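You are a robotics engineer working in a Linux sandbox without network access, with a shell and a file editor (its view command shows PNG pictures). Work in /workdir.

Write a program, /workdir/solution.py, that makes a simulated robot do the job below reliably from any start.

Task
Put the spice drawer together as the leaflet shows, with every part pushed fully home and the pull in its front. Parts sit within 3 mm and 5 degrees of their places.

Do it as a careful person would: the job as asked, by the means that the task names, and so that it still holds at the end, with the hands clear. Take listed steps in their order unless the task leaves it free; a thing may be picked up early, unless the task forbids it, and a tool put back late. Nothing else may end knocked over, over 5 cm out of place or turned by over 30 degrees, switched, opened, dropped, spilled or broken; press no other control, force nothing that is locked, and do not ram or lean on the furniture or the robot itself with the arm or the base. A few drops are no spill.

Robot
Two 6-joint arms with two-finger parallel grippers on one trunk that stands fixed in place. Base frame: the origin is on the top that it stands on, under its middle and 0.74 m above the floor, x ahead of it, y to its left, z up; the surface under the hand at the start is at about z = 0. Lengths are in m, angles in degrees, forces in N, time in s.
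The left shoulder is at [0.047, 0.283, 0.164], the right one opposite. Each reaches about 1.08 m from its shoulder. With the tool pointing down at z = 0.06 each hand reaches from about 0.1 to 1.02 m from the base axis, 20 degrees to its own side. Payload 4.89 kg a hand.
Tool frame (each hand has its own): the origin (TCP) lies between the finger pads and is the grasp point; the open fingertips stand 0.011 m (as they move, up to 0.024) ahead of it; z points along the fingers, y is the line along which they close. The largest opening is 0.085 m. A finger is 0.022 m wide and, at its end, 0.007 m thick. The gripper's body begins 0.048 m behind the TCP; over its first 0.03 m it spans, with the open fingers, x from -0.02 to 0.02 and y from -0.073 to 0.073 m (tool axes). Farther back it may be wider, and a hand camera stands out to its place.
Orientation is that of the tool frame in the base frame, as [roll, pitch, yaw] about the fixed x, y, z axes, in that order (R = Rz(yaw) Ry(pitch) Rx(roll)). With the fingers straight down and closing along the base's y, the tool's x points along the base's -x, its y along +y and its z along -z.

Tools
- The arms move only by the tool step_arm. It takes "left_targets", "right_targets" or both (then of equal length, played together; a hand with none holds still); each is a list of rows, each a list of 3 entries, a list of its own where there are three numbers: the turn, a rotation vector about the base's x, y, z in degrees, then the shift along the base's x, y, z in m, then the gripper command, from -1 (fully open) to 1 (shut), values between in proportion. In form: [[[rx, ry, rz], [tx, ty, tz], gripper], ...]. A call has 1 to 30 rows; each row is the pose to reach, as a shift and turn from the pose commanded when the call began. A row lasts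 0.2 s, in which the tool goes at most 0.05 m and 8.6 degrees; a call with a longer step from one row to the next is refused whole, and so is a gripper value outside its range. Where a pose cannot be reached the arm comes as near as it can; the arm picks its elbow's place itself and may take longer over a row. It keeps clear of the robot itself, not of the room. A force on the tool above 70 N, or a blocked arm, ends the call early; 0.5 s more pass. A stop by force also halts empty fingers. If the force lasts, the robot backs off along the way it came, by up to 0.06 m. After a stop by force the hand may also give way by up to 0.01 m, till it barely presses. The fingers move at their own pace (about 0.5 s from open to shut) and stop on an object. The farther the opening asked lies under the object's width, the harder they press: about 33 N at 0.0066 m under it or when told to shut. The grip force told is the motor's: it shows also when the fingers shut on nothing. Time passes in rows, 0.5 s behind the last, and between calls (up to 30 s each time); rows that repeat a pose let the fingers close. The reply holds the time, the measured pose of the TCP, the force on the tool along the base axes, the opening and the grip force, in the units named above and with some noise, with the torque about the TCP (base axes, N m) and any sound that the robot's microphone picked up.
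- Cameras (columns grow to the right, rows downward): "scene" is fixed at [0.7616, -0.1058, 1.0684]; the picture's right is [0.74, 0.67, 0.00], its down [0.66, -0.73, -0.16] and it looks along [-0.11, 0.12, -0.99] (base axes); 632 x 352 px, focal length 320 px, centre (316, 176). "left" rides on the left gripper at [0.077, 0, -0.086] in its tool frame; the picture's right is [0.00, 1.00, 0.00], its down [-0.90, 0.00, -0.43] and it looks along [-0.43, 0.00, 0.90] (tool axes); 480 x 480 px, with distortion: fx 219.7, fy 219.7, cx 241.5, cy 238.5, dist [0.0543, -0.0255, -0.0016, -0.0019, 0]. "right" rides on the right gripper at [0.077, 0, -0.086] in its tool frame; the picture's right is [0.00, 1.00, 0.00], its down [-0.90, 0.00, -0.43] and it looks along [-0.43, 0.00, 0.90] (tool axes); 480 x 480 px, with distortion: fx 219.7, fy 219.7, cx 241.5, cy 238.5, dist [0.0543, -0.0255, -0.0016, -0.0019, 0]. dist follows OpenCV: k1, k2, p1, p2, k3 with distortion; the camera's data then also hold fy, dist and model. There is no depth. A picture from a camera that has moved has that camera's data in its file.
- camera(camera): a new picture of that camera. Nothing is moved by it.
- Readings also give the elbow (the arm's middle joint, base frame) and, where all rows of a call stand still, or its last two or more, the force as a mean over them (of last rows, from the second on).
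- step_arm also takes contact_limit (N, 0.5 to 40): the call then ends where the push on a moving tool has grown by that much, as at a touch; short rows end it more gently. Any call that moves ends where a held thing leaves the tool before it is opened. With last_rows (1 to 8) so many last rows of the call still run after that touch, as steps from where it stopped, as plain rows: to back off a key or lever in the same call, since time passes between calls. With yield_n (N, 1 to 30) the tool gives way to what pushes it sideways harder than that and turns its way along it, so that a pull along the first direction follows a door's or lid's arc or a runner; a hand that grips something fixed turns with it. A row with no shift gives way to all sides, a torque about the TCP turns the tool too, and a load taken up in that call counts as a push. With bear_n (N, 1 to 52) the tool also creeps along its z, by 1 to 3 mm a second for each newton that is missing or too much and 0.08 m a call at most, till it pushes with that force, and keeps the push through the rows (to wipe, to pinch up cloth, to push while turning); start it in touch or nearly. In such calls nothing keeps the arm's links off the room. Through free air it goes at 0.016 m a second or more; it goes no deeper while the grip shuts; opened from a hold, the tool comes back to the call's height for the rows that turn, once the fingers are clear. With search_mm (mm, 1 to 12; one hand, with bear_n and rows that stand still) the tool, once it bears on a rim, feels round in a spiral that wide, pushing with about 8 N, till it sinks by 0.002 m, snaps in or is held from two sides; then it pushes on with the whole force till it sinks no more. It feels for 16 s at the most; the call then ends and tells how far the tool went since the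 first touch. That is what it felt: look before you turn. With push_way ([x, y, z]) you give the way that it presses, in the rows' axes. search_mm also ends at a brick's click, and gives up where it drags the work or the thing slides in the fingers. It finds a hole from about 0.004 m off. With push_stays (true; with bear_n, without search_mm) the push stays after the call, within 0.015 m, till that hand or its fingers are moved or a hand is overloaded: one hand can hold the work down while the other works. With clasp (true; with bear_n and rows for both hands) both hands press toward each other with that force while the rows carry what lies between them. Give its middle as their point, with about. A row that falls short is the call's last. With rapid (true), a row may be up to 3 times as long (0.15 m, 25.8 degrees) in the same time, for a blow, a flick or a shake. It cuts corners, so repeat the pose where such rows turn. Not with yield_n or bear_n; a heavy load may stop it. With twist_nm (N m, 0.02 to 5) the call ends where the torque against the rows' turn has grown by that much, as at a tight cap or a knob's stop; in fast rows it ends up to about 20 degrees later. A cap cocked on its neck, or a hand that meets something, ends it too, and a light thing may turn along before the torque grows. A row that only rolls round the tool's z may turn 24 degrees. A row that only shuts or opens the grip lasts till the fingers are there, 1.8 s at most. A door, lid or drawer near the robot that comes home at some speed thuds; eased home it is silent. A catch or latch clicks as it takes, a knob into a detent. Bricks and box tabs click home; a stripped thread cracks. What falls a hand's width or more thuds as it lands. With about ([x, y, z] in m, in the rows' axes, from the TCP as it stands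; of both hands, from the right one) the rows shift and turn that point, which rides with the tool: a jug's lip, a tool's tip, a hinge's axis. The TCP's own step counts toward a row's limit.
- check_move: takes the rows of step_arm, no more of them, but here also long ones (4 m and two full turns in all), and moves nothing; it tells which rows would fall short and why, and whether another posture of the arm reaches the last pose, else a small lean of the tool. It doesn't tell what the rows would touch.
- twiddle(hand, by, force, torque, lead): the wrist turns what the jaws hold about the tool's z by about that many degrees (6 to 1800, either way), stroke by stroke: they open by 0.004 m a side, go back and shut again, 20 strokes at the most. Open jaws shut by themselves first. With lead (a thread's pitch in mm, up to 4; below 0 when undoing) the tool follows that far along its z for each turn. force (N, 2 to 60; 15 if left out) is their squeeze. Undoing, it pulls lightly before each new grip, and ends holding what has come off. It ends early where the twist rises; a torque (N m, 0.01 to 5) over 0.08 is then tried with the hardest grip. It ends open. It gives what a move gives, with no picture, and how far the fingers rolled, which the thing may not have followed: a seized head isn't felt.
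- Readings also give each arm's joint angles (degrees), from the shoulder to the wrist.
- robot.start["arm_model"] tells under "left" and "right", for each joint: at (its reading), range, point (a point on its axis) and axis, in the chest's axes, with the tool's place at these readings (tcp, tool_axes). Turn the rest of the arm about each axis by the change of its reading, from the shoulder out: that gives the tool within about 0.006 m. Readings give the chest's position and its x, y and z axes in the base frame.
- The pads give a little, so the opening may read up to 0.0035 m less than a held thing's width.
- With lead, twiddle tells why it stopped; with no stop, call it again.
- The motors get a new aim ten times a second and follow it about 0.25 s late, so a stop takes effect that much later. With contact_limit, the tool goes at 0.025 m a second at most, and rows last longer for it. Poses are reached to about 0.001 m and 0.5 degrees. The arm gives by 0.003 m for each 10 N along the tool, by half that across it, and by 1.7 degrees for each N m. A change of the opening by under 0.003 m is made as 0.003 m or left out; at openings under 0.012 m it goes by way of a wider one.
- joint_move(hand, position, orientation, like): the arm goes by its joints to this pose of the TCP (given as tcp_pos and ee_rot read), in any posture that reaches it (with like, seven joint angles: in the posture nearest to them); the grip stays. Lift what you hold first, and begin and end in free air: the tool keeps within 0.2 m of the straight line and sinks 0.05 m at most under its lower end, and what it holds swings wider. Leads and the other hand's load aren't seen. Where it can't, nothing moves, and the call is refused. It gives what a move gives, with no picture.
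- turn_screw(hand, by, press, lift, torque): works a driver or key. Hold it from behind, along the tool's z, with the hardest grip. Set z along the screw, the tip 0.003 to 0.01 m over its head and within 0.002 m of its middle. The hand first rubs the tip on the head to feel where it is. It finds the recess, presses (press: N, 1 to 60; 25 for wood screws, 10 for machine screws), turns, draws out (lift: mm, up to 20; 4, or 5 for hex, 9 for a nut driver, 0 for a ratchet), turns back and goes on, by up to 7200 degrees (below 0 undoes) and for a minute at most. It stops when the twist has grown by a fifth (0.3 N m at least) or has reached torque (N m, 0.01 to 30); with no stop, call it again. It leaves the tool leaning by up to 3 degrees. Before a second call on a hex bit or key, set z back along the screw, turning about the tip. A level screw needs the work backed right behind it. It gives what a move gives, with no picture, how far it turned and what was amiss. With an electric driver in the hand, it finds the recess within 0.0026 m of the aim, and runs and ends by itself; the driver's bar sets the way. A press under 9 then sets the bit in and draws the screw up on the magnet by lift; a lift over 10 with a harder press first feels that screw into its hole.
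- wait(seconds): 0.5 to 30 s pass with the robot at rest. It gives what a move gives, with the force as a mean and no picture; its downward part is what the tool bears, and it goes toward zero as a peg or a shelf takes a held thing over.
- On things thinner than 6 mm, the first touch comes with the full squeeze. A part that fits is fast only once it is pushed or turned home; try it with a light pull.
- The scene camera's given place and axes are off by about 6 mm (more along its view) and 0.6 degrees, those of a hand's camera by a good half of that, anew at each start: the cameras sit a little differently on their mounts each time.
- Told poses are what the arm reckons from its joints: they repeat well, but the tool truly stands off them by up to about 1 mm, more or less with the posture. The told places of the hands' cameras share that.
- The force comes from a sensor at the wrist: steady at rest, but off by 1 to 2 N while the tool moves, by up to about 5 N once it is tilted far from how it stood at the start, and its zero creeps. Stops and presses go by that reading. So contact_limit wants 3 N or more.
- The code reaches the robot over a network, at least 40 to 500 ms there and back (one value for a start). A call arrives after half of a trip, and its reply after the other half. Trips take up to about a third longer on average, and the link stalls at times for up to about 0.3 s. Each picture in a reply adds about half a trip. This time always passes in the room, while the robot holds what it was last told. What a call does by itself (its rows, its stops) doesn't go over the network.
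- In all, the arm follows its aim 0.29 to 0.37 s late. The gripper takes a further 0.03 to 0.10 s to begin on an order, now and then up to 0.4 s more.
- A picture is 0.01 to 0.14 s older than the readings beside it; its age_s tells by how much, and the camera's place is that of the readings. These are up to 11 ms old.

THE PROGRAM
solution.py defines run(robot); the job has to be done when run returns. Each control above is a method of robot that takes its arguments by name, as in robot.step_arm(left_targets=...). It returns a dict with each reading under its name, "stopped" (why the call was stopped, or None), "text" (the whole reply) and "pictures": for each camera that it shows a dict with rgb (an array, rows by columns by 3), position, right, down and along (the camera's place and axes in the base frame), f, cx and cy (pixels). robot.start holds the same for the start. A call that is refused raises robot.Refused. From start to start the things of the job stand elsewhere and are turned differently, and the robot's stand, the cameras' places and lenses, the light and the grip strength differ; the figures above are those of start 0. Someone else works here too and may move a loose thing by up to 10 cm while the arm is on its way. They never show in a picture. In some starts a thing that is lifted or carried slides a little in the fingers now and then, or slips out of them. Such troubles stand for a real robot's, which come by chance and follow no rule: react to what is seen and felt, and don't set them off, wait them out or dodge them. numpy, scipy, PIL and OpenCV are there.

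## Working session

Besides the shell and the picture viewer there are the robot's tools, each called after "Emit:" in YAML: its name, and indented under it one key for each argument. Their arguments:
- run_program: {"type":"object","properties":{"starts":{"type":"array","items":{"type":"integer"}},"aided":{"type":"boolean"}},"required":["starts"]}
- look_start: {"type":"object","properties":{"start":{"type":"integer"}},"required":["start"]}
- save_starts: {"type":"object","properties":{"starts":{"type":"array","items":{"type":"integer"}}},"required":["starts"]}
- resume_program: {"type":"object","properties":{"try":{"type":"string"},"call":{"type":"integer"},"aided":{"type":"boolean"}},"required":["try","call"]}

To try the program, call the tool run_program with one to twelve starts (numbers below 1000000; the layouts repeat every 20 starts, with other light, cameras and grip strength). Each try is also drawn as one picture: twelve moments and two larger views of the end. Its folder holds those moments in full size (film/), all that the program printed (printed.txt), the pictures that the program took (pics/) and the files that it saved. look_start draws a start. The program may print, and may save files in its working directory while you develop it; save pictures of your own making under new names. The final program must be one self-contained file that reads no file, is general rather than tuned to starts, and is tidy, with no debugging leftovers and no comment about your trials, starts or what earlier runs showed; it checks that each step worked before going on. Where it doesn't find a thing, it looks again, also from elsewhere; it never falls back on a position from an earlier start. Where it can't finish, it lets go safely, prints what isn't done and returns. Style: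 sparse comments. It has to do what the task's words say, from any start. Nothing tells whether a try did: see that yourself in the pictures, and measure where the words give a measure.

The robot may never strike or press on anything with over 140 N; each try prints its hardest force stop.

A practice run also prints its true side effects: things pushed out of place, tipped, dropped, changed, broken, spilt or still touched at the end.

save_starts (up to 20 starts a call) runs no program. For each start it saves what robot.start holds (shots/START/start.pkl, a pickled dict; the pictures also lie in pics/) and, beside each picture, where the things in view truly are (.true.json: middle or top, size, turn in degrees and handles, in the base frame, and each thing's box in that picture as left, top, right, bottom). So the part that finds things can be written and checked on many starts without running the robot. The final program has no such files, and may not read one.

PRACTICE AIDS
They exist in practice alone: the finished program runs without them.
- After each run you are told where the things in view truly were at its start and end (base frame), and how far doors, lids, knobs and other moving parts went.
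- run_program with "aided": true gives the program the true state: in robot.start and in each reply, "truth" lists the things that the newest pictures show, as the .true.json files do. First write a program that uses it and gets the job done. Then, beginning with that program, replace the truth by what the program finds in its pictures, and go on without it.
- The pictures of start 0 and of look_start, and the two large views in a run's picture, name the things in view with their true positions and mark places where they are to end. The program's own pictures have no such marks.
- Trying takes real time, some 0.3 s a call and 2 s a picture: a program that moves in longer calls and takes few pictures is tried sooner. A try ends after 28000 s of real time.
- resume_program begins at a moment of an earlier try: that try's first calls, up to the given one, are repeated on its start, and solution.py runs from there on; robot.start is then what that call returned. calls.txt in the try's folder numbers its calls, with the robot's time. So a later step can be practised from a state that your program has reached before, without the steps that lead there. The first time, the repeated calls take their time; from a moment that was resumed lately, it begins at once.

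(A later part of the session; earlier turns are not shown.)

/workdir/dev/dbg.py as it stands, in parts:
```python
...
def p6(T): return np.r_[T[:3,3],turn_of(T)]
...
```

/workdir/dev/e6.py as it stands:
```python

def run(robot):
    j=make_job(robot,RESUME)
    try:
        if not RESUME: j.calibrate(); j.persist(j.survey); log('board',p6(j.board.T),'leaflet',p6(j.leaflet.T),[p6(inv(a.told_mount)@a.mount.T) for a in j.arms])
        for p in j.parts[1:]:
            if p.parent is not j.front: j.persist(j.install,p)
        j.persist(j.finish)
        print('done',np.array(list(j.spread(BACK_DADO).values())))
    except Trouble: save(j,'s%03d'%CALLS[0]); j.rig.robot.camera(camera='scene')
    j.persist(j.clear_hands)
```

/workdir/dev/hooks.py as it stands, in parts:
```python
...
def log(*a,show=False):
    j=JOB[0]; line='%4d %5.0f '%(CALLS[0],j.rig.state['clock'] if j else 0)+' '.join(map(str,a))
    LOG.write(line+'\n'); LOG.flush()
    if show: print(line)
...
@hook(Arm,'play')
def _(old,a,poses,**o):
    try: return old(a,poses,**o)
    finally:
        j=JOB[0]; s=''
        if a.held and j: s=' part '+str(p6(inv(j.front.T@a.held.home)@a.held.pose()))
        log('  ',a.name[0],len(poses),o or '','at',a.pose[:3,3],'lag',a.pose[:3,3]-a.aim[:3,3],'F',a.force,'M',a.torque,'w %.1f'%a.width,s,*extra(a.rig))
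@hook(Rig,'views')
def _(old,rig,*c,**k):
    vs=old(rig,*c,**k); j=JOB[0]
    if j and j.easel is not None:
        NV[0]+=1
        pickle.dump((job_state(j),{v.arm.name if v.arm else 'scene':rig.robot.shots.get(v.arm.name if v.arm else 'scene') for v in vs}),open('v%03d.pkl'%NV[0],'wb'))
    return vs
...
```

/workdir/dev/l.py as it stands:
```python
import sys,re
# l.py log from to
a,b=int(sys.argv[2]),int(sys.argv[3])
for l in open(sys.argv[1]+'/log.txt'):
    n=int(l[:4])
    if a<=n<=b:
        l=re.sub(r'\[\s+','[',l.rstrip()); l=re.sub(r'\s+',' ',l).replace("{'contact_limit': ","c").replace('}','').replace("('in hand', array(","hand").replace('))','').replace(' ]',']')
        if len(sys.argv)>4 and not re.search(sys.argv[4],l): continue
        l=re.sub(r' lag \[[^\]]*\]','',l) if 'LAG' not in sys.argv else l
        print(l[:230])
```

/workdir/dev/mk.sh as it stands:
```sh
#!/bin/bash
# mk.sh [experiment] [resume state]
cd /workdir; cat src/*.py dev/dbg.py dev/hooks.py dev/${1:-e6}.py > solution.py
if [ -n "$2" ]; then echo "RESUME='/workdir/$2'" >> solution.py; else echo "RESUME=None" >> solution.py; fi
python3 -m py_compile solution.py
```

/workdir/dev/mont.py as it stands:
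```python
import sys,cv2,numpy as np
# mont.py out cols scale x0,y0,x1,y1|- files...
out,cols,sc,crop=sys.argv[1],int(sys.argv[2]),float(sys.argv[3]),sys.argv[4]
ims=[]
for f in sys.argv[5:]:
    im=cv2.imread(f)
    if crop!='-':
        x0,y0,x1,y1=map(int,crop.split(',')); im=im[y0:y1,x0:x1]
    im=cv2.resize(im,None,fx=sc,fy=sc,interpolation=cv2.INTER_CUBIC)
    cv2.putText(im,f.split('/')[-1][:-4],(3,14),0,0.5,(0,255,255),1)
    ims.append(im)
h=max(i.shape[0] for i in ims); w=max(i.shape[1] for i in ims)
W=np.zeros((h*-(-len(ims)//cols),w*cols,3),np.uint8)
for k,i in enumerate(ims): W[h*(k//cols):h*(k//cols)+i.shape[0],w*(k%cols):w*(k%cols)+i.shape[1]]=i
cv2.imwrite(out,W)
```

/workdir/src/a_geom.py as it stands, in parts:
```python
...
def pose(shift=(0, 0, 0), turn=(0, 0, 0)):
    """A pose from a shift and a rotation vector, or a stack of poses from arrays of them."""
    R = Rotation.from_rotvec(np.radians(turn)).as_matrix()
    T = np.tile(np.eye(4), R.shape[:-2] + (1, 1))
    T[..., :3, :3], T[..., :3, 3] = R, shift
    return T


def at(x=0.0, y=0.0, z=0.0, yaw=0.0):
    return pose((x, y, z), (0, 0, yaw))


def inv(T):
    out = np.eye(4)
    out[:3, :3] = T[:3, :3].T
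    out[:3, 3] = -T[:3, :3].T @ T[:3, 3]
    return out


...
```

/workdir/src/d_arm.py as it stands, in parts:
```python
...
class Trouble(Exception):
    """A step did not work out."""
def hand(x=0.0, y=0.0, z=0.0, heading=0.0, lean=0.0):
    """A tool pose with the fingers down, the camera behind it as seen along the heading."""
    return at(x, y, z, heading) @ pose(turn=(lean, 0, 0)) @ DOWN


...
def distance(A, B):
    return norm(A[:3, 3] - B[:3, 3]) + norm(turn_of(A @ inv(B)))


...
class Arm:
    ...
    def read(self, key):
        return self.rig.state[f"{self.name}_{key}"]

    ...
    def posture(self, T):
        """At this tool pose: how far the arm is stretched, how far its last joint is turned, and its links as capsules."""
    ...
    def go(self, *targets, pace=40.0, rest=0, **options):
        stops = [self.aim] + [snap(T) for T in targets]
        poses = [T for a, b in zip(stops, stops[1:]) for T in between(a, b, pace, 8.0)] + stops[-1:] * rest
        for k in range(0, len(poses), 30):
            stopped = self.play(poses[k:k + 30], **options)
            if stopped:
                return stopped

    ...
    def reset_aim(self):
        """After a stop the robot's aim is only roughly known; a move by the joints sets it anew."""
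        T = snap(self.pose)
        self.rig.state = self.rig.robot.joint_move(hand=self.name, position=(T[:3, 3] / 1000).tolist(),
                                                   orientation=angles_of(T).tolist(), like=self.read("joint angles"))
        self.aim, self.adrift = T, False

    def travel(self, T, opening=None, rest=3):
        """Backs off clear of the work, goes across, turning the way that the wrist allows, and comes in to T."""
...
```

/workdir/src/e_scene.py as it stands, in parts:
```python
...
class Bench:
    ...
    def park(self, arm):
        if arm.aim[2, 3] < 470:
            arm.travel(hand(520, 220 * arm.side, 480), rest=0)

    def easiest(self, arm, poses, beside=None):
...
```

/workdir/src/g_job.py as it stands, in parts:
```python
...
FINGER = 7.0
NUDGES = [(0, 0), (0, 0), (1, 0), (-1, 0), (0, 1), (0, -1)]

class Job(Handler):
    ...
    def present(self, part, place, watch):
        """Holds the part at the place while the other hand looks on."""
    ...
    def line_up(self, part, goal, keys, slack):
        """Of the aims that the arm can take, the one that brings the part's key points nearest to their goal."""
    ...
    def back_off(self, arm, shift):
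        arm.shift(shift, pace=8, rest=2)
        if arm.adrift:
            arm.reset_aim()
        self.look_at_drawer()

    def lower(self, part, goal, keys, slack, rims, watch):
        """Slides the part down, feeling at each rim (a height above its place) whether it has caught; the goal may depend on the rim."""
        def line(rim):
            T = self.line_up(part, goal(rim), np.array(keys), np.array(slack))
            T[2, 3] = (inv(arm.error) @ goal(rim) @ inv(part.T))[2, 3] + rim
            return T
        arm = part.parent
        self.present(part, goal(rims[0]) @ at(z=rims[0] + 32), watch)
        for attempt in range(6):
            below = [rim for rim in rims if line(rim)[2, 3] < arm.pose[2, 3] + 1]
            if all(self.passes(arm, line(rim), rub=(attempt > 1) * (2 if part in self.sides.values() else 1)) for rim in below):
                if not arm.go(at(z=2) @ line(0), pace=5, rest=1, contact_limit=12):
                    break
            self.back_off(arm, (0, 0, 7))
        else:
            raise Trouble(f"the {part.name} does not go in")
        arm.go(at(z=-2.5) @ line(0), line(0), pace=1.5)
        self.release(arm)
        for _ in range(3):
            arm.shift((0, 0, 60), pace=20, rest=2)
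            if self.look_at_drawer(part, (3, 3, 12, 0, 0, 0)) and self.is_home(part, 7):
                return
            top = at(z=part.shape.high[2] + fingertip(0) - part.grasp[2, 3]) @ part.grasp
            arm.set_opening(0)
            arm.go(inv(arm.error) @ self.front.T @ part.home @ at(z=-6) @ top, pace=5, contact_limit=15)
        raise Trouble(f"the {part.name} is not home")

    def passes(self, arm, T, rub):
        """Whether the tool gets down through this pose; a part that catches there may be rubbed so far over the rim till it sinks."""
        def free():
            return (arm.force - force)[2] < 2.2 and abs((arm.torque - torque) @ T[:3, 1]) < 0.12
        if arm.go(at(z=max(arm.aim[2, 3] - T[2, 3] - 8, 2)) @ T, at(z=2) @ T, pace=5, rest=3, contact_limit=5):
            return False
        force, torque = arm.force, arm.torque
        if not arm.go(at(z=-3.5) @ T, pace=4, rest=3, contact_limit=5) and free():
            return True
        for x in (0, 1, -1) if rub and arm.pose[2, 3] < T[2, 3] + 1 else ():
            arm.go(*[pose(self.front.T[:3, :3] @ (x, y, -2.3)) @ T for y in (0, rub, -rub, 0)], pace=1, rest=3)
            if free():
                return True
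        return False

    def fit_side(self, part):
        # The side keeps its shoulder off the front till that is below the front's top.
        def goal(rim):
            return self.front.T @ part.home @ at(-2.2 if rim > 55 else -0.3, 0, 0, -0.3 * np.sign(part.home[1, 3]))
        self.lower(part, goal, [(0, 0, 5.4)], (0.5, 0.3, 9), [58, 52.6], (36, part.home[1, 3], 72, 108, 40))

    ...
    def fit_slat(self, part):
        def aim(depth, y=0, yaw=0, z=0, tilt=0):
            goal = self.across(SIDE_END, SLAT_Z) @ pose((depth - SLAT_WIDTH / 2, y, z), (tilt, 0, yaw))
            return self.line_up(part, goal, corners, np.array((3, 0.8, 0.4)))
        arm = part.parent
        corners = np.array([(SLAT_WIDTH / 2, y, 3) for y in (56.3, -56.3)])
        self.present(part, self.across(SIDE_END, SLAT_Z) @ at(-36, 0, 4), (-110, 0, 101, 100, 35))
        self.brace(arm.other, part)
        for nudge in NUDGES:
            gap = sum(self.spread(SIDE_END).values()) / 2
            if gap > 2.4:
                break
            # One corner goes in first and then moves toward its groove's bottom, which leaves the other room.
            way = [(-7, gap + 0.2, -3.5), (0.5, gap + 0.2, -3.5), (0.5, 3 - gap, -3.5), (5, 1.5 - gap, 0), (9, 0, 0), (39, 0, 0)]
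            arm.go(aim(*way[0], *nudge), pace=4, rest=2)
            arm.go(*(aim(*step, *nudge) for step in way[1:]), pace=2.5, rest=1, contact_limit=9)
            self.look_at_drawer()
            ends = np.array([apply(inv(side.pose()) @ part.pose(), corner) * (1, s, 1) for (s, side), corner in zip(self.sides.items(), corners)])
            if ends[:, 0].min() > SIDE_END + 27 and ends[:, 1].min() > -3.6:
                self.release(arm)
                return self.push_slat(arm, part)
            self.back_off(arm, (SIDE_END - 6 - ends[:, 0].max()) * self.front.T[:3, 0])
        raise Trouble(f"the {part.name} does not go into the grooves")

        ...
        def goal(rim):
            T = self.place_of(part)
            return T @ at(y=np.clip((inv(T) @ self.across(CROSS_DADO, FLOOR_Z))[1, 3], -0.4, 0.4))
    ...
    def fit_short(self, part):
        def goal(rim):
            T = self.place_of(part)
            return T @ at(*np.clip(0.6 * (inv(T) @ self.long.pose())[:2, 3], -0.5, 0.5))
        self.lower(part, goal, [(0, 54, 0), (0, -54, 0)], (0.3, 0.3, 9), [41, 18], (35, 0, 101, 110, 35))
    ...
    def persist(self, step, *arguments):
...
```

```bash
cd /workdir && grep -n INSTALL runs/033_start61/log.txt | tail -8; python3 dev/l.py runs/033_start61 205 300 | cut -c1-210 | grep -v "slat \[" | head -130
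```

```text
219: 141   278 INSTALL third slat 0
294: 183   352 INSTALL back 0
335: 206   390 INSTALL long divider 0
391: 232   438 INSTALL short divider 0
511: 293   538 INSTALL short divider 1
664: 391   712 INSTALL short divider 2
770: 460   841 INSTALL pull 0
844: 492   895 INSTALL finish 0
 206 390 look 36 front 0.90/355 | right side 0.90/564 | left side 0.93/467 | first slat 0.99/72 | second slat 0.97/125 | third slat 0.95/100 | back 0.97/197
 206 390 front [77.87 3.2 9.1 -0.01 0.06 2.99]
 206 390 right side [0.32 -0.09 0.02 0.03 0.01 -0.71]
 206 390 left side [-0.35 -0.01 0.01 0.04 0. -0.45]
 206 390 back [0.19 1.1 -0.29 0.05 -0.22 -0.3]
 206 390 SAVED s206
 206 390 INSTALL long divider 0
 206 390 CHOOSE long divider left [0. 0. 32. 127.28 127.28 -0.] 6 False strain 2
 207 395 r 12 at [519.5 -220.5 479.6] F [-0.3 0.1 -1.] M [0. -0.03 0.] w 0.0
 208 402 l 30 at [499.6 344.7 96.3] F [0.4 1.3 -0.1] M [-0.21 0.05 -0.02] w 30.5
 209 402 look 37 long divider 0.87/287
 209 402 long divider [-49.84 300.21 8.88 0.42 0.05 -179.93]
 210 403 l 1 at [499.7 344.8 85.5] F [-0.9 0.5 -0.1] M [-0.07 -0.14 0.01] w 30.5
 211 406 l 10 c6 at [499.9 344.9 39.9] F [0.2 0.7 -0.4] M [-0.11 0.02 0.] w 30.5
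 212 407 l 1 at [499.9 344.9 39.9] F [-0.2 0.6 -0.4] M [-0.06 -0.04 -0.01] w 6.0
 213 407 TRUE long cherry divider [500. 345. 43.] yaw 90.0 tilt 0
 213 408 l 2 at [500.1 344.9 56.] F [-0.6 0.2 -0.9] M [-0.05 -0.1 -0.03] w 6.0 part [303.27 29.83 4.8 -0.28 0.23 87.08]
 214 408 TRUE long cherry divider [546. 44. 117.] yaw 2.0 tilt 0
 214 412 l 16 at [545.7 43.6 129.7] F [0.4 0.9 -0.5] M [-0.12 0.05 -0.01] w 6.0 part [-0.79 1.39 78.61 0.01 -0.19 -0.72]
 215 416 r 15 at [627.5 -33.2 124.3] F [1.3 0.7 0.9] M [-0.2 0.15 0.12] w 0.0
 217 416 look 38 front 0.86/257 | right side 0.71/471 | left side 0.93/528 | first slat 0.89/87 | second slat 0.82/125 | third slat 0.97/49 | back 0.91/153 | long divider 0.86/223
 217 416 front [77.76 3.15 9.08 -0.02 0.09 2.99]
 217 416 right side [0.18 0.09 -0.03 -0.08 -0.03 -0.7]
 217 416 left side [-0.27 0.16 -0.02 0.09 -0.05 -0.38]
 217 416 back [0.18 1.21 -0.01 0.03 -0.04 -0.09]
 217 416 long divider hand[-0.77, 0.09, -1.22, -0.34, 0.04, -0.36]
 218 416 TRUE long cherry divider [546. 44. 86.] yaw 3.0 tilt 0
 218 420 l 10 c5 at [546.4 42.9 98.7] F [-0.7 0.9 -0.5] M [-0.14 -0.11 0.] w 6.0 part [0.25 -0.28 48.2 0.05 -0.32 -0.12]
 219 422 l 5 c5 at [546.6 42.9 94.5] F [0.1 0.8 -0.6] M [-0.08 0.03 0.01] w 6.0 part [0.25 -0.49 44. 0.05 -0.32 -0.12]
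 220 423 l 3 at [546.3 43. 101.2] F [0. 0.2 -1.6] M [-0.06 -0.01 -0.02] w 6.0 part [0.41 -0.18 50.71 0.05 -0.42 -0.12]
 222 423 look 39 front 0.85/231 | right side 0.82/262 | left side 0.92/499 | first slat 0.48/43 | second slat 0.99/45 | third slat 0.44/52 | back 0.93/130 | long divider 0.92/231
 222 423 front [77.87 3.01 9.01 -0.02 0.05 2.99]
 222 423 right side [-0.08 0.23 -0.01 -0.1 -0.04 -0.75]
 222 423 left side [-0.34 0.29 -0.01 0.05 -0.02 -0.43]
 222 423 back [0.04 1.63 -0.02 0.03 -0.01 -0.2]
 222 423 long divider hand[-0.74, -0.04, -1.19, -0.3 , 0.06, -0.23]
 223 426 l 5 c5 at [545.6 44. 100.1] F [0.2 1. -1.1] M [-0.16 0.04 -0.03] w 6.0 part [0.89 0.68 49.52 0.01 0.89 -0.72]
 224 428 l 5 c5 at [545.6 44.1 94.1] F [-0.1 1. -0.8] M [-0.15 -0.02 0.01] w 6.0 part [0.99 0.67 43.52 0.01 0.89 -0.72]
 225 430 l 5 c5 at [545.8 44.2 93.1] F [-0.6 1.2 -1.2] M [-0.18 -0.1 0.01] w 6.0 part [1.08 0.46 42.52 0.01 0.89 -0.72]
 226 430 TRUE long cherry divider [546. 45. 75.] yaw 2.0 tilt 1
 226 431 l 5 c5 at [546. 44. 88.] F [-0.3 0.3 -0.4] M [-0.06 -0.1 0.] w 6.0 part [0.86 0.21 37.42 -0.09 0.89 -0.72]
 227 431 TRUE long cherry divider [546. 45. 40.] yaw 2.0 tilt 1
 227 434 l 8 c12 at [546. 44.3 52.5] F [-0.5 1.1 -0.8] M [-0.09 -0.04 0.01] w 6.0 part [1.22 0.27 1.92 0.11 0.79 -0.72]
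 228 436 l 6 at [546.3 44. 50.8] F [-0.3 0.8 -0.1] M [-0.09 -0.02 0.] w 6.0 part [0.91 -0.07 0.22 0.01 0.79 -0.72]
 229 436 l 1 at [546.2 44. 50.7] F [-0.1 0.8 -0.6] M [-0.14 -0.01 -0.01] w 16.1
 230 438 l 5 at [545.9 44.3 111.1] F [-0.5 0.9 -1.] M [-0.14 -0.08 -0.03] w 16.1
 232 438 look 40 front 0.77/348 | right side 0.70/500 | left side 0.90/512 | first slat 0.56/37 | second slat 0.81/79 | third slat 0.99/49 | back 0.89/144 | long divider 0.87/339
 232 438 front [77.7 3.18 9. -0.03 0.07 2.79]
 232 438 right side [-0.23 0.07 -0.04 -0.05 -0.05 -0.58]
 232 438 left side [-0.14 0.05 -0.03 0.02 -0.05 -0.24]
 232 438 back [0.11 1.68 -0.03 0.04 -0.06 -0.06]
 232 438 long divider [0.77 -0.22 -0.11 -0.19 0.05 -0.74]
 232 438 SAVED s232
 232 438 INSTALL short divider 0
 232 438 CHOOSE short divider left [0. 22. 32. 127.28 127.28 -0.] 6 False strain 6
 233 443 r 12 at [519.9 -220.2 480.] F [-0.2 0.4 -1.] M [-0.04 0. 0.] w 0.0
 234 447 l 18 at [560.1 312.9 96.] F [-0.3 0.9 -0.5] M [-0.15 -0.07 0.] w 30.0
 235 447 look 41 short divider 0.95/164
 235 447 short divider [9.64 290.69 8.89 -0.11 0.05 179.96]
 236 448 l 1 at [560.3 312.9 85.6] F [-0.3 0.7 -0.6] M [-0.11 -0.04 0.] w 30.0
 237 451 l 10 c6 at [559.8 312.4 40.6] F [-0.1 1.2 -0.6] M [-0.18 -0.02 0.] w 30.0
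 238 452 l 1 at [559.8 312.4 40.7] F [-0.3 0.9 -0.7] M [-0.12 -0.04 0.01] w 6.0
 239 452 TRUE short cherry divider [560. 336. 44.] yaw 90.0 tilt 0
 239 453 l 2 at [560.4 312.9 57.3] F [-0.9 0.8 -1.3] M [-0.11 -0.13 -0.02] w 6.0 part [28.62 290.88 5.53 -0.21 0.16 177.16]
 240 453 TRUE short cherry divider [547. 45. 111.] yaw -87.0 tilt 0
 240 459 l 27 at [545.9 66.9 124.6] F [-0.3 1. -0.4] M [-0.15 -0.06 0.] w 6.0 part [-0.08 -0.01 72.69 -0.2 -0.04 0.36]
 241 463 r 15 at [668.7 -52.1 119.2] F [1.1 0.7 0.6] M [-0.18 0.13 0.09] w 0.0
 243 463 look 42 front 0.87/456 | right side 0.91/490 | left side 0.80/222 | first slat 0.54/59 | second slat 0.63/28 | third slat 0.15/32 | back 0.91/117 | long divider 0.93/347 | short divider 0.78/266
 243 463 front [77.77 3.07 8.99 -0.01 0.07 2.73]
 243 463 right side [0.15 -0.29 -0.02 -0.1 -0. -0.6]
 243 463 left side [0.15 -0.14 0. -0.09 -0. -0.15]
 243 463 back [0.09 1.8 -0.01 -0.03 -0.06 -0.04]
 243 463 long divider [0.59 -0.17 0.06 -0.07 -0.1 -0.53]
 243 463 short divider hand[-0.9 , -0.1 , -0.51, -0.05, 0.46, 0.08]
 244 463 TRUE short cherry divider [546. 44. 81.] yaw -87.0 tilt 1
 244 467 l 10 c5 at [544.8 65.8 94.1] F [-0.6 1.2 -0.7] M [-0.15 -0.1 0.01] w 6.0 part [-0.08 0.33 43.2 -0.3 0.23 0.24]
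 245 469 l 5 c5 at [544.9 65.7 89.3] F [-0.5 0.6 -0.6] M [-0.09 -0.12 -0.01] w 6.0 part [0.02 0.23 38.4 -0.3 0.23 0.24]
 246 469 TRUE short cherry divider [546. 44. 58.] yaw -87.0 tilt 1
 246 471 l 7 c5 at [544.9 65.8 71.3] F [-0.8 1.2 -0.4] M [-0.2 -0.1 0.] w 6.0 part [0.07 0.34 20.4 -0.3 0.23 0.24]
 247 472 l 5 c5 at [544.8 65.9 68.6] F [-0.2 1.5 -0.8] M [-0.19 -0.05 -0.01] w 6.0 part [-0.02 0.5 17.66 -0.2 0.23 0.24] stopped in row 4 (left hand): the force on the tool changed by as much as was asked; the 
 248 474 l 3 at [544.9 66.1 75.9] F [-0.6 1.1 -1.1] M [-0.16 -0.08 -0.04] w 6.0 part [0.07 0.64 25. -0.3 0.23 0.24]
 251 475 look 43 front 0.89/451 | right side 0.92/415 | left side 0.88/190 | first slat 0.54/29 | second slat 0.31/29 | third slat 0.00/14 | back 0.95/87 | long divider 0.83/212 | short divider 0.82/180
 251 475 front [77.9 3.11 9. -0.01 0.09 2.85]
 251 475 right side [-0.57 -0.23 -0.02 -0.14 0.04 -0.64]
 251 475 left side [-0.33 -0.08 0. -0.11 -0.01 -0.24]
 251 475 back [0.17 2. 0. -0.01 -0.07 0.12]
 251 475 long divider [0.76 -0.12 0.07 -0.1 -0.17 -0.63]
 251 475 short divider hand[-0.77, -0.08, -0.62, 0. , 0.53, -0.03]
 252 478 l 5 c5 at [544.9 66.1 70.6] F [-0.5 -0.2 -1.6] M [0.01 -0.05 -0.01] w 6.0 part [-0.13 0.7 19.57 -0.6 0.1 0.35]
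 253 479 l 5 c5 at [544.7 65.8 68.7] F [-0.6 1. -0.7] M [-0.15 -0.06 -0.01] w 6.0 part [-0.29 0.41 17.67 -0.6 -0. 0.35] stopped in row 3 (left hand): the force on the tool changed by as much as was asked; the c
 254 480 l 3 at [544.8 66.2 76.1] F [-0.2 1. -0.6] M [-0.16 -0.04 -0.03] w 6.0 part [-0.24 0.8 25.07 -0.6 0.1 0.35]
 257 481 look 44 front 0.89/452 | right side 0.93/416 | left side 0.89/190 | first slat 0.36/27 | second slat 0.20/29 | third slat 0.00/14 | back 0.95/88 | long divider 0.87/208 | short divider 0.82/186
 257 481 front [77.96 3.19 9.06 -0.01 0.11 2.84]
 257 481 right side [-0.62 -0.2 -0.02 -0.14 0.03 -0.64]
 257 481 left side [-0.26 -0.07 0.01 -0.08 -0.01 -0.23]
 257 481 back [0.18 2.02 -0. -0.02 -0.08 0.27]
 257 481 long divider [0.7 -0.15 0.07 -0.11 -0.13 -0.63]
 257 481 short divider hand[-0.7 , -0.08, -0.7 , 0.01, 0.58, -0.02]
 258 485 l 6 c5 at [545.1 64.9 71.2] F [-0.3 0.9 -1.2] M [-0.15 -0.03 0.] w 6.0 part [0.22 0.29 19.88 0.63 -0.25 0.35]
 259 486 l 5 c5 at [545.2 65.2 69.3] F [-0.6 1.3 -0.4] M [-0.17 -0.1 0.01] w 6.0 part [0.34 0.64 17.94 0.73 -0.25 0.35] stopped in row 3 (left hand): the force on the tool changed by as much as was asked; the c
 260 489 l 10 at [545.4 65. 69.2] F [-0.8 1. 4.6] M [-0.2 0.02 -0.02] w 6.0 part [0.59 0.32 17.92 0.53 -0.36 0.35]
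 261 491 l 8 at [546. 64.7 69.2] F [-3. 0.6 4.7] M [-0.19 0.06 -0.04] w 6.0 part [1.08 -0.01 17.92 0.53 -0.26 0.25]
 262 493 l 9 at [544.8 64.7 69.1] F [2.3 1.4 4.6] M [-0.13 0.09 0.] w 6.0 part [0.03 0.05 17.81 0.53 -0.46 0.35]
 263 495 l 3 at [544.5 64.8 74.2] F [-0.2 0.7 -0.7] M [-0.09 -0.02 -0.01] w 6.0 part [-0.39 0.22 22.87 0.63 -0.25 0.35]
 266 495 look 45 front 0.89/422 | right side 0.93/403 | left side 0.93/166 | first slat 0.49/26 | second slat 0.13/22 | third slat 0.06/15 | back 0.84/87 | long divider 0.83/185 | short divider 0.82/181
 266 495 front [78.04 3.08 9.08 -0. 0.1 3.17]
 266 495 right side [-0.71 -0.19 -0.02 -0.16 0.06 -0.97]
 266 495 left side [-0.85 0.09 -0. -0.12 -0.04 -0.33]
 266 495 back [-0.11 2.78 -0.02 -0.02 -0.08 0.21]
 266 495 long divider [1.25 0.11 0.04 -0.12 -0.14 -0.97]
 266 495 short divider hand[-0.67, -0.06, -0.72, -0. , 0.6 , -0.01]
 267 499 l 5 c5 at [544.8 64.8 71.2] F [0.4 1.3 -1.] M [-0.2 0.06 -0.01] w 6.0 part [-0.27 0.72 19.82 0.49 0.14 -0.01]
 268 500 l 5 c5 at [544.8 64.9 69.2] F [-0.7 1.2 0.] M [-0.14 -0.1 0.] w 6.0 part [-0.26 0.83 17.82 0.49 0.14 -0.01] stopped in row 3 (left hand): the force on the tool changed by as much as was asked; the comm
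 269 503 l 10 at [544.9 64.8 69.] F [-1.4 0.9 4.7] M [-0.18 -0.07 -0.01] w 6.0 part [-0.11 0.61 17.7 0.29 0.04 -0.01]
 270 505 l 8 at [545.5 64.5 69.1] F [-0.7 1.3 4.5] M [-0.13 0.06 -0.04] w 6.0 part [0.47 0.33 17.76 0.39 0.04 -0.01]
 271 508 l 9 at [544.3 64.8 69.1] F [-0.4 1.4 4.] M [-0.21 -0.02 -0.02] w 6.0 part [-0.76 0.64 17.8 0.29 0.14 -0.01]
 272 509 l 3 at [543.9 64.8 74.] F [-1. 1.1 -1.7] M [-0.15 -0.13 -0.03] w 6.0 part [-1.18 0.77 22.62 0.49 0.14 -0.01]
 275 510 look 46 front 0.90/422 | right side 0.93/401 | left side 0.98/154 | first slat 0.65/21 | second slat 0.62/19 | third slat 0.06/15 | back 0.92/84 | long divider 0.86/199 | short divider 0.80/165
 275 510 front [77.48 3.09 9.05 -0.01 0.12 3.28]
 275 510 right side [-0.75 -0.2 -0.02 -0.16 0.06 -1.02]
 275 510 left side [-0.75 -0. 0. -0.07 -0.02 0.03]
 275 510 back [-0.38 2.74 -0.03 -0.01 -0.08 -0.03]
 275 510 long divider [1.15 0.33 0.05 -0.12 -0.12 -0.96]
 275 510 short divider hand[-0.68, -0.03, -0.68, -0. , 0.62, -0.02]
 276 513 l 5 c5 at [544.2 64.6 70.9] F [0.2 0.7 -0.9] M [-0.07 -0.03 -0.05] w 6.0 part [-0.34 0.53 19.57 0.14 0.55 0.38]
 277 514 l 5 c5 at [544. 64.9 69.3] F [0. 0.4 -0.6] M [-0.05 0.02 -0.02] w 6.0 part [-0.52 0.84 17.97 0.14 0.55 0.38] stopped in row 3 (left hand): the force on the tool changed by as much as was asked; the com
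 278 517 l 10 at [544.2 64.6 69.1] F [-1.4 0.5 4.1] M [-0.18 -0.06 -0.04] w 6.0 part [-0.32 0.42 17.85 -0.06 0.45 0.28]
 279 519 l 8 at [544.8 64.3 69.] F [-1.4 0.9 4.6] M [-0.11 0. -0.06] w 6.0 part [0.26 0.14 17.71 0.04 0.45 0.28]
 280 521 l 9 at [543.9 65. 69.] F [1.5 2. 4.1] M [-0.2 -0.05 -0.02] w 6.0 part [-0.5 0.89 17.71 0.04 0.35 0.38]
 281 523 l 3 at [543.3 64.8 73.9] F [-0.1 1.3 -0.9] M [-0.18 -0.01 -0.03] w 6.0 part [-1.23 0.78 22.57 0.14 0.55 0.38]
```

```bash
cd /workdir && python3 dev/l.py runs/033_start61 284 462 | cut -c1-170 | grep -v "slat \[" | grep -v search | awk 'NR<12 || /^ *(3[5-9][0-9]|4[0-9][0-9])/' | grep -v "^ *[0-9]* [0-9]* [lr] [0-9]* at" | head -120
```

```text
 284 524 look 47 front 0.91/428 | right side 0.94/399 | left side 0.93/164 | first slat 0.60/21 | second slat 0.44/20 | third slat 0.00/15 | back 0.87/89 | long divider 0
 284 524 front [76.8 3.26 8.98 -0.01 0.08 3.68]
 284 524 right side [-0.68 -0.15 -0.02 -0.11 0.06 -1.29]
 284 524 left side [-0.9 0.04 0.01 -0.07 -0.02 -0.23]
 284 524 back [-0.29 3.58 -0.02 -0.03 -0.05 0.07]
 284 524 long divider [1.58 0.42 0.06 -0.07 -0.13 -1.26]
 284 524 short divider hand[-0.63, -0.03, -0.79, -0.05, 0.63, 0.02]
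 285 527 l 5 c5 at [542.7 64.6 71.1] F [-0.6 0.3 -0.6] M [-0.05 -0.08 0.01] w 6.0 part [-0.85 0.97 19.8 0.11 -0.15 -0.06]
 286 528 l 5 c5 at [542.9 64.8 69.1] F [-0.8 1.3 0.3] M [-0.16 -0.13 0.] w 6.0 part [-0.63 1.16 17.8 0.11 -0.15 -0.06] stopped in row 3 (left hand): the force on the tool
 350 652 l 5 c5 at [542. 63.8 71.4] F [-1.1 1.7 -0.4] M [-0.25 -0.16 -0.01] w 6.0 part [-0.16 1.44 20.74 -0.2 -0.16 0.2]
 351 654 l 5 c5 at [542.3 63.9 68.4] F [-0.2 1.7 0.] M [-0.23 -0.04 -0.01] w 6.0 part [0.15 1.52 17.74 -0.2 -0.16 0.2] stopped in row 3 (left hand): the force on the tool
 355 656 look 61 front 0.90/420 | right side 0.92/402 | left side 0.85/166 | first slat 0.38/31 | second slat 0.20/24 | third slat 0.00/15 | back 0.91/88 | long divider 0
 355 656 front [75.42 3.37 8.99 -0.01 0.05 3.93]
 355 656 right side [-0.24 -0.16 -0.02 -0.12 0.05 -1.49]
 355 656 left side [-0.55 -0.03 0.02 -0.08 0. -0.44]
 355 656 back [-0.07 3.87 0. -0. -0.05 0.19]
 355 656 long divider [1.84 -0.15 0.06 -0.08 -0.13 -1.45]
 355 656 short divider hand[0.62, -0.06, -1.27, 0.04, 0.41, -0.02]
 356 659 l 5 c5 at [542.1 63.8 70.9] F [-0.3 1.2 -0.5] M [-0.2 -0.04 -0.01] w 6.0 part [-0.14 1.31 20.72 -0.82 0.06 0.15]
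 357 660 l 5 c5 at [542.5 63.8 68.3] F [-0.6 1.5 0.6] M [-0.21 -0.06 0.02] w 6.0 part [0.27 1.28 18.12 -0.82 0.06 0.15] stopped in row 3 (left hand): the force on the too
 364 670 look 62 front 0.88/431 | right side 0.91/402 | left side 0.98/154 | first slat 0.54/20 | second slat 0.61/11 | third slat 0.00/15 | back 0.91/87 | long divider 0
 364 670 front [74.81 3.18 9.03 -0.01 0.09 4.25]
 364 670 right side [-0.46 -0.2 -0.03 -0.13 0.02 -1.74]
 364 670 left side [-0.57 0.05 0.01 -0.03 0. -0.68]
 364 670 back [-0.21 4.54 -0.03 -0. -0.07 -0.06]
 364 670 long divider [2.11 0.28 0.06 -0.1 -0.14 -1.7]
 364 670 short divider hand[0.64, -0.02, -1.27, -0. , 0.45, -0.05]
 365 673 l 5 c5 at [540.7 63.4 71.2] F [-1.4 1. -0.7] M [-0.16 -0.2 -0.01] w 6.0 part [-0.82 1.94 20.58 0.22 -0.65 -0.12]
 366 674 l 5 c5 at [541. 63.5 68.8] F [-1.1 1.2 -0.2] M [-0.16 -0.2 0.] w 6.0 part [-0.45 2.02 18.18 0.22 -0.75 -0.12] stopped in row 3 (left hand): the force on the tool
 373 684 look 63 front 0.91/421 | right side 0.94/397 | left side 0.98/153 | first slat 0.42/21 | second slat 0.84/9 | third slat 0.00/15 | back 0.92/86 | long divider 0.
 373 684 front [73.46 3.41 8.98 -0.02 0.08 4.28]
 373 684 right side [-0.45 -0.15 -0.01 -0.11 0.02 -1.72]
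 373 684 left side [-0.62 0.08 0.03 -0.15 0.01 -0.62]
 373 684 back [-0.15 4.51 -0.01 -0.01 -0.06 -0.04]
 373 684 long divider [2.07 0.28 0.05 -0.09 -0.11 -1.65]
 373 684 short divider hand[0.69, -0.02, -1.33, 0.03, 0.41, -0.04]
 374 687 l 5 c5 at [540.3 63.7 70.7] F [-0.7 0.5 -1.2] M [-0.08 -0.1 -0.02] w 6.0 part [-0.11 1.55 20.33 -0.65 0.02 -0.19]
 375 688 l 5 c5 at [540.3 63.5 68.1] F [-1. 0.9 -0.1] M [-0.12 -0.11 -0.01] w 6.0 part [-0.06 1.35 17.73 -0.65 -0.08 -0.18] stopped in row 3 (left hand): the force on the
 382 698 look 64 front 0.90/426 | right side 0.93/398 | left side 0.98/151 | first slat 0.41/19 | second slat 0.37/5 | third slat 0.06/15 | back 0.92/88 | long divider 0.
 382 698 front [72.52 3.57 9.04 0. 0.08 4.29]
 382 698 right side [-0.27 -0.21 -0.02 -0.12 0.02 -1.73]
 382 698 left side [-0.57 0.07 0.02 -0.15 -0. -0.6]
 382 698 back [-0.3 4.32 -0.02 -0.01 -0.07 0.01]
 382 698 long divider [1.95 0.18 0.05 -0.1 -0.13 -1.6]
 382 698 short divider hand[0.68, -0.02, -1.28, -0.06, 0.45, -0.01]
 383 701 l 5 c5 at [539.4 63.8 71.] F [-1.1 1.4 -1.3] M [-0.2 -0.16 0.] w 6.0 part [-0.01 1.7 20.7 -0.62 -0.09 -0.23]
 384 702 l 5 c5 at [539.5 63.7 68.3] F [-1.7 1.6 -0.1] M [-0.21 -0.21 0.] w 6.0 part [0.15 1.6 18. -0.62 -0.19 -0.23] stopped in row 3 (left hand): the force on the tool 
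 391 712 look 65 front 0.91/429 | right side 0.92/402 | left side 0.98/150 | first slat 0.46/19 | second slat 0.00/0 | third slat 0.65/15 | back 0.90/89 | long divider 0.
 391 712 front [71.89 3.52 9. -0. 0.09 4.25]
 391 712 right side [-0.33 -0.17 -0.03 -0.13 0.02 -1.61]
 391 712 left side [-0.57 0.06 0.02 -0.17 0. -0.51]
 391 712 back [-0.27 3.44 -0.02 0.02 -0.07 -0.2]
 391 712 long divider [1.42 0.37 0.05 -0.11 -0.11 -1.2]
 391 712 short divider hand[0.7 , -0.03, -1.28, -0.04, 0.47, -0.01]
 391 712 TROUBLE the short divider does not go in
 391 712 SAVED s391
 391 712 INSTALL short divider 2
 393 714 TRUE short cherry divider [540. 44. 118.] yaw -86.0 tilt 1
 397 721 TRUE short cherry divider [560. 336. 76.] yaw 90.0 tilt 1
 399 727 TRUE short cherry divider [560. 336. 27.] yaw 90.0 tilt 0
 399 731 l 15 c4 at [560.3 314.9 39.9] F [-0.9 1.9 0.5] M [-0.3 -0.12 -0.01] w 6.0 part [42.35 293.38 -10.4 -0.33 -0.09 175.69] stopped in row 15 (left hand): the force o
 428 787 look 74 front 0.87/421 | right side 0.93/583 | left side 0.96/590 | first slat 0.98/24 | second slat 0.00/0 | third slat 0.42/50 | back 0.96/226 | long divider 0
 428 787 front [71.7 3.42 8.99 -0.03 0.04 4.3]
 428 787 right side [-0.31 -0.08 -0.04 -0.12 -0.03 -1.63]
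 428 787 left side [-0.59 0.11 -0.03 -0.02 -0.04 -0.69]
 428 787 back [0.05 3.21 -0.06 0.02 -0.07 -0.19]
 428 787 long divider [1.6 0.19 0.04 -0.06 -0.12 -1.32]
 428 787 CHOOSE short divider left [-0. 22. 32. 127.28 127.28 0.] 6 False strain 7
 431 796 look 75 short divider 0.90/156
 431 796 short divider [10.11 292.18 8.17 0.22 0.02 -179.92]
 433 800 l 11 c6 at [560.6 315.2 40.] F [-0.6 0.8 -0.5] M [-0.13 -0.06 0.] w 30.0
 435 801 TRUE short cherry divider [561. 336. 43.] yaw 90.0 tilt 0
 436 802 TRUE short cherry divider [540. 45. 112.] yaw -86.0 tilt 0
 439 812 look 76 front 0.87/451 | right side 0.97/475 | left side 0.82/198 | first slat 0.59/37 | second slat 0.21/33 | third slat 0.54/33 | back 0.85/114 | long divider 
 439 812 front [71.71 3.4 8.99 -0.02 0.08 4.27]
 439 812 right side [-0.16 -0.14 -0.02 -0.05 0.03 -1.6]
 439 812 left side [-0.4 0.12 0.02 -0.06 -0.08 -0.56]
 439 812 back [-0.09 3.43 -0.05 0.01 -0.06 -0.2]
 439 812 long divider [1.46 0.39 0.04 -0.05 -0.05 -1.18]
 439 812 short divider hand[0.51, 0.15, -1.42, 0.07, -0.38, -0.35]
 440 816 l 10 c5 at [538.2 63.1 93.4] F [-1. 0.5 -0.7] M [-0.08 -0.15 -0.01] w 6.0 part [-0.22 1.49 42.73 0.76 0.06 0.19]
 441 818 l 5 c5 at [538.1 63.2 88.1] F [-0.3 1.4 -0.4] M [-0.21 -0.03 0.01] w 6.0 part [-0.3 1.6 37.43 0.76 0.06 0.19]
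 444 819 look 77 front 0.90/430 | right side 0.93/439 | left side 0.93/159 | first slat 0.34/26 | second slat 0.55/23 | third slat 0.18/22 | back 0.90/100 | long divider 
 444 819 front [71.94 3.51 9.01 -0.01 0.09 4.28]
 444 819 right side [-0.44 -0.19 -0.04 -0.1 -0.01 -1.63]
 444 819 left side [-0.56 0.14 0. -0.07 -0.02 -0.53]
 444 819 back [-0.29 3.34 -0.06 0.02 -0.06 -0.18]
 444 819 long divider [1.47 0.5 0.05 -0.08 -0.06 -1.21]
 444 819 short divider hand[0.46, 0.08, -1.25, 0.15, -0.44, -0.47]
 445 822 l 5 c5 at [538.2 63.4 93.8] F [0.1 -0.1 -1.4] M [0.02 0.01 -0.01] w 6.0 part [-0.48 1.93 42.85 0.69 0.11 0.26]
 446 824 l 5 c5 at [538.1 63.2 87.7] F [-0.3 0.4 -0.4] M [-0.06 -0.03 0.] w 6.0 part [-0.58 1.74 36.75 0.69 0.11 0.26]
 447 826 l 7 c5 at [538.5 63.2 70.7] F [-0.7 1. -0.8] M [-0.14 -0.1 0.] w 6.0 part [-0.14 1.72 19.75 0.69 0.11 0.26]
 448 827 l 5 c5 at [538.6 63. 69.3] F [-0.1 0.5 0.7] M [-0.08 -0.01 -0.01] w 6.0 part [-0.05 1.51 18.35 0.69 0.11 0.26] stopped in row 3 (left hand): the force on the too
 452 830 look 78 front 0.91/421 | right side 0.93/405 | left side 0.98/158 | first slat 0.27/22 | second slat 0.76/22 | third slat 0.34/26 | back 0.96/87 | long divider 0
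 452 830 front [71.84 3.5 8.99 0.01 0.06 4.25]
 452 830 right side [-0.44 -0.15 -0. -0.12 0.04 -1.59]
 452 830 left side [-0.52 0.12 0.03 -0.11 0.01 -0.5]
 452 830 back [-0.29 3.23 -0.01 0.01 -0.05 -0.19]
 452 830 long divider [1.56 0.45 0.01 -0.06 -0.16 -1.09]
 452 830 short divider hand[0.57, -0.04, -1.29, 0.09, -0.29, -0.24]
 453 833 l 5 c5 at [538.4 63.2 70.7] F [-0.3 1.1 -0.8] M [-0.17 0.01 0.01] w 6.0 part [0.04 1.61 19.83 0.62 -0.6 0.06]
 454 834 l 5 c5 at [538.3 63.2 65.8] F [-1.2 1.3 -0.6] M [-0.18 -0.19 0.] w 6.0 part [-0.06 1.62 14.93 0.62 -0.6 0.06]
 455 834 TRUE short cherry divider [540. 43. 39.] yaw -86.0 tilt 1
 455 836 l 4 c12 at [538.5 63. 52.6] F [-0.9 0.4 -0.9] M [-0.07 -0.14 0.01] w 6.0 part [0.15 1.41 1.73 0.62 -0.6 0.06]
 460 841 look 79 front 0.89/422 | right side 0.92/466 | left side 0.95/209 | first slat 0.62/32 | second slat 0.88/20 | third slat 0.49/36 | back 0.93/108 | long divider 
 460 841 front [71.9 3.47 8.98 -0.02 0.07 4.26]
 460 841 right side [-0.32 -0.11 -0.03 0. -0. -1.54]
 460 841 left side [-0.48 0.07 -0. -0.11 -0.01 -0.53]
 460 841 back [-0.32 2.43 -0.05 0.05 -0.05 -0.26]
 460 841 long divider [0.9 0.86 0.05 -0.1 -0.03 -0.89]
 460 841 short divider [-0.32 1.54 -0.18 -0.19 -0.01 0.06]
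 460 841 SAVED s460
 460 841 INSTALL pull 0
 460 841 CHOOSE pull left [9.66 -0. 18.94 0. 170. -0.] 26 False strain 15
```

```bash
cd /workdir && python3 dev/mont.py v/m.jpg 2 0.75 - runs/033_start61/v040_left.jpg runs/033_start61/v040_right.jpg runs/033_start61/v043_left.jpg runs/033_start61/v043_right.jpg
```

```text
(no output)
```

View /workdir/v/m.jpg

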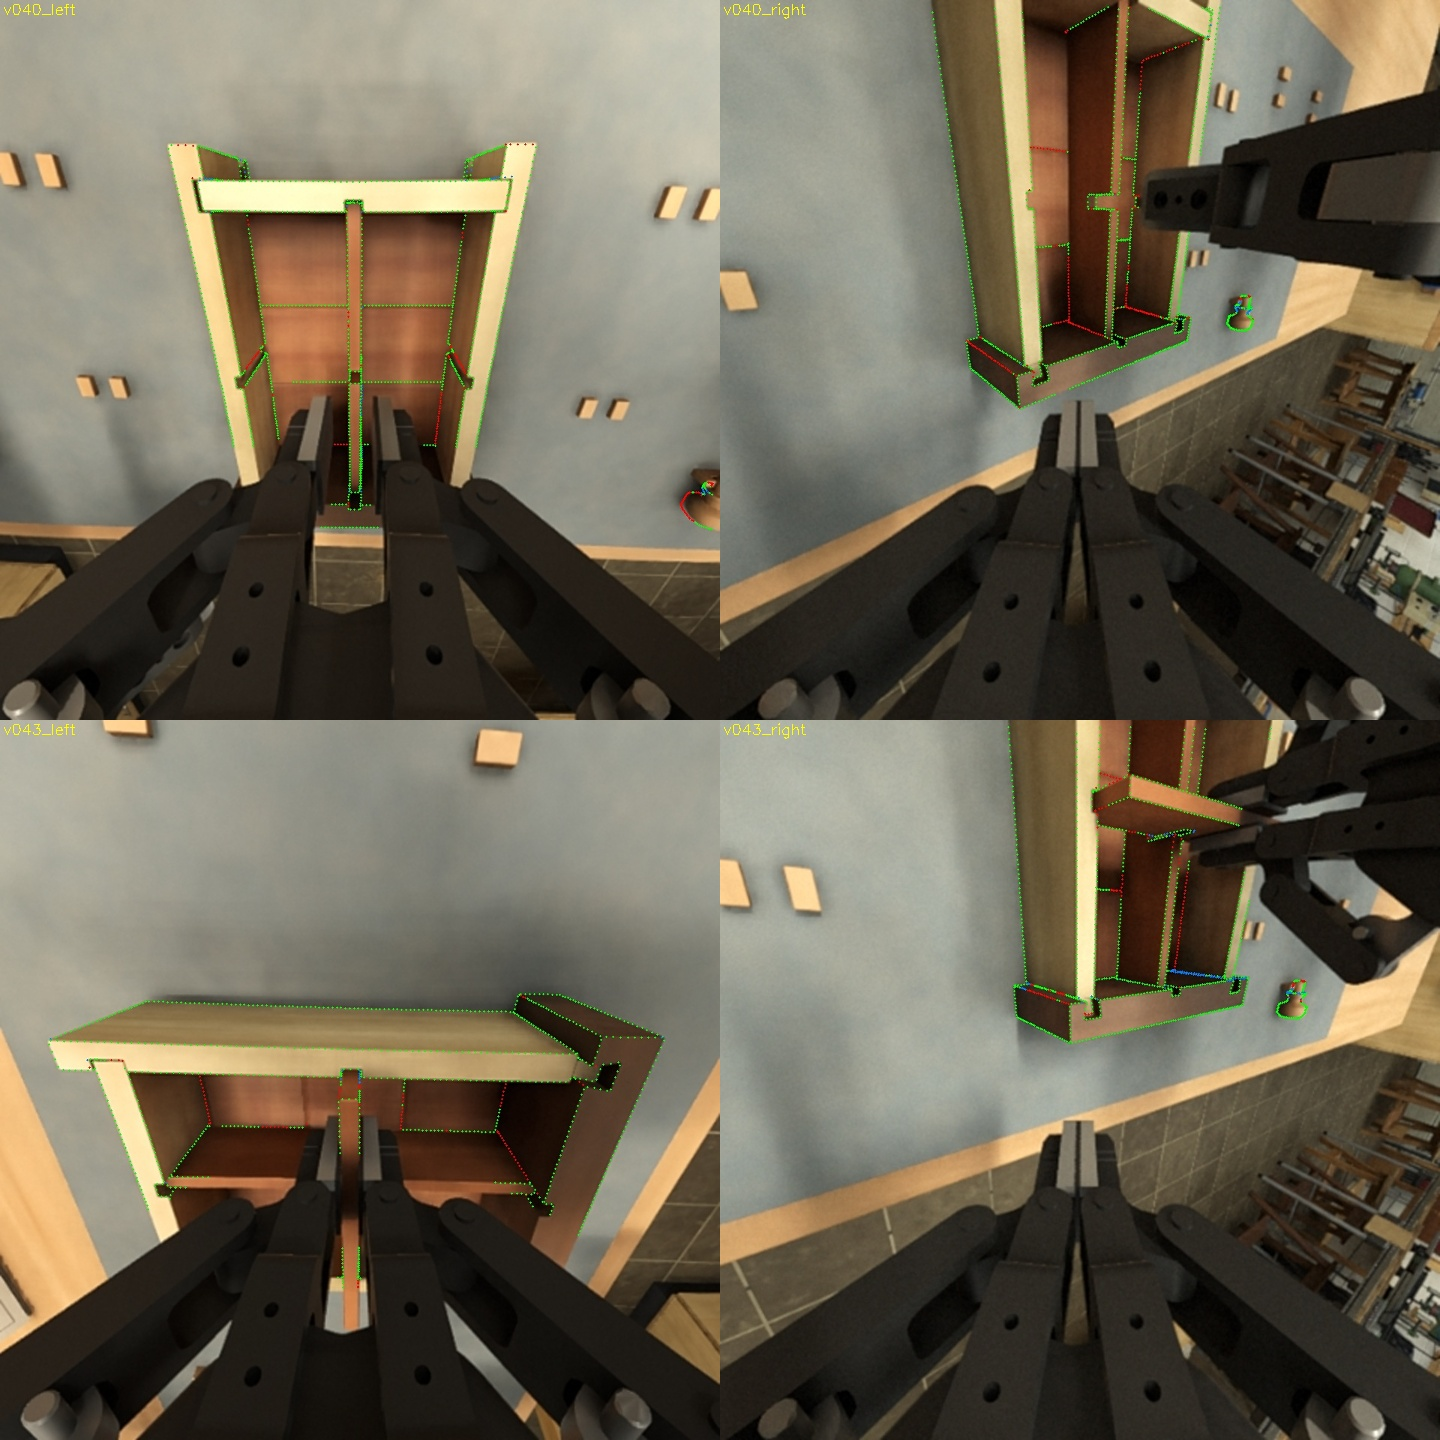

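```bash
cd /workdir && cp -r src bak/src_033 && python3 - <<'E'
import re
p='src/g_job.py'; s=open(p).read()
a=s.index('    def lower(self'); b=s.index("        arm.go(at(z=-2.5) @ line(0)")
s=s[:a]+'''    def lower(self, part, goal, keys, slack, rims, watch):
        """Slides the part down, feeling at each rim (a height above its place) whether it has caught; the goal may depend on the rim."""
        def line(rim, nudge=(0, 0)):
            place = pose(0.7 * self.front.T[:3, :2] @ nudge) @ goal(rim)
            T = self.line_up(part, place, np.array(keys), np.array(slack))
            T[2, 3] = (inv(arm.error) @ place @ inv(part.T))[2, 3] + rim
            return T
        arm = part.parent
        self.present(part, goal(rims[0]) @ at(z=rims[0] + 32), watch)
        for count in (1, 5, 9, len(NUDGES)):
            below = [rim for rim in rims if line(rim)[2, 3] < arm.pose[2, 3] + 1]
            if all(any(self.passes(arm, line(rim, nudge)) for nudge in NUDGES[:count]) for rim in below):
                if not arm.go(at(z=2) @ line(0), pace=5, rest=1, contact_limit=12):
                    break
            self.back_off(arm, (0, 0, 6))
        else:
            raise Trouble(f"the {part.name} does not go in")
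'''+s[b:]
a=s.index('    def passes(self'); b=s.index('    def fit_side')
s=s[:a]+'''    def passes(self, arm, T):
        """Whether the tool gets down through this pose; if not, it lifts the part off the rim again."""
        if not arm.go(at(z=max(arm.aim[2, 3] - T[2, 3] - 8, 2)) @ T, at(z=2) @ T, pace=5, rest=3, contact_limit=5):
            force, torque = arm.force, arm.torque
            stopped = arm.go(at(z=-3.5) @ T, pace=4, rest=3, contact_limit=5)
            if not stopped and (arm.force - force)[2] < 2.2 and abs((arm.torque - torque) @ T[:3, 1]) < 0.12:
                return True
        arm.go(at(z=3) @ arm.pose, pace=8, rest=1)
        if arm.adrift:
            arm.reset_aim()
        return False

'''+s[b:]
s=s.replace("NUDGES = [(0, 0), (0, 0), (1, 0), (-1, 0), (0, 1), (0, -1)]","NUDGES = [(0, 0), (0, 1), (0, -1), (1, 0), (-1, 0), (1, 1), (-1, -1), (1, -1), (-1, 1), (0, 2), (0, -2), (2, 0), (-2, 0)]")
s=s.replace("        for nudge in NUDGES:\n            gap","        for nudge in [(0, 0), (0, 0), (1, 0), (-1, 0), (0, 1), (0, -1)]:\n            gap")
s=s.replace("        for nudge in NUDGES:\n            before","        for nudge in NUDGES[:1] + NUDGES[:5]:\n            before")
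s=s.replace("return T @ at(*np.clip(0.6 * (inv(T) @ self.long.pose())[:2, 3], -0.5, 0.5))","return T @ at(*np.clip((inv(T) @ self.long.pose())[:2, 3], -0.8, 0.8) * (0.4 if rim > 18 else 1))")
s=s.replace("        for nudge in [(0, 0), (0, 0), (1, 0), (-1, 0), (0, 1), (0, -1)]:\n            gap","        for z, tilt in NUDGES[:1] + NUDGES[:5]:\n            gap").replace("for z, tilt in NUDGES[:1] + NUDGES[:5]:","for nudge in NUDGES[:1] + NUDGES[:5]:")
s=s.replace("def aim(depth, y=0, yaw=0, z=0, tilt=0):","def aim(depth, y=0, yaw=0, tilt=0, z=0):")
open(p,'w').write(s)
p='src/e_scene.py'; s=open(p).read()
s=s.replace('''        if arm.aim[2, 3] < 470:
            arm.travel(hand(520, 220 * arm.side, 480), rest=0)
''','''        T = hand(470, 470 * arm.side, 500)
        if distance(arm.aim, T) > 5:
            arm.travel(T, rest=0)
''')
open(p,'w').write(s)
p='dev/hooks.py'; s=open(p).read()
s=s.replace('''def _(old,a,poses,**o):
    try: return old(a,poses,**o)
    finally:
        j=JOB[0]; s=\'\'
''','''def _(old,a,poses,**o):
    try: return old(a,poses,**o)
    finally:
        j=JOB[0]; s=''
        if j and j.easel is not None and len(poses)>2:
            c=[min((j.easel.query(np.linspace(p,q,40))[0].min()-r,k) for k,(p,q,r) in enumerate(a.posture(T)[2])) for T in poses]
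            k=int(np.argmin([x[0] for x in c]))
            if c[k][0]<3: log('NEAR leaflet %.0f link %d row %d/%d (end %.0f)'%(*c[k],k+1,len(poses),c[-1][0]),p6(poses[k]))
''')
open(p,'w').write(s)
p='dev/e6.py'; s=open(p).read()
s=s.replace("    j.persist(j.clear_hands)","    try: j.persist(j.clear_hands)\n    except Trouble: pass")
open(p,'w').write(s)
E
grep -n "NUDGES" src/g_job.py; dev/mk.sh e6 runs/033_start61/s232.pkl
```

```text
7:NUDGES = [(0, 0), (0, 1), (0, -1), (1, 0), (-1, 0), (1, 1), (-1, -1), (1, -1), (-1, 1), (0, 2), (0, -2), (2, 0), (-2, 0)]
52:        for count in (1, 5, 9, len(NUDGES)):
54:            if all(any(self.passes(arm, line(rim, nudge)) for nudge in NUDGES[:count]) for rim in below):
131:        for nudge in NUDGES[:1] + NUDGES[:5]:
189:        for nudge in NUDGES[:1] + NUDGES[:5]:
```

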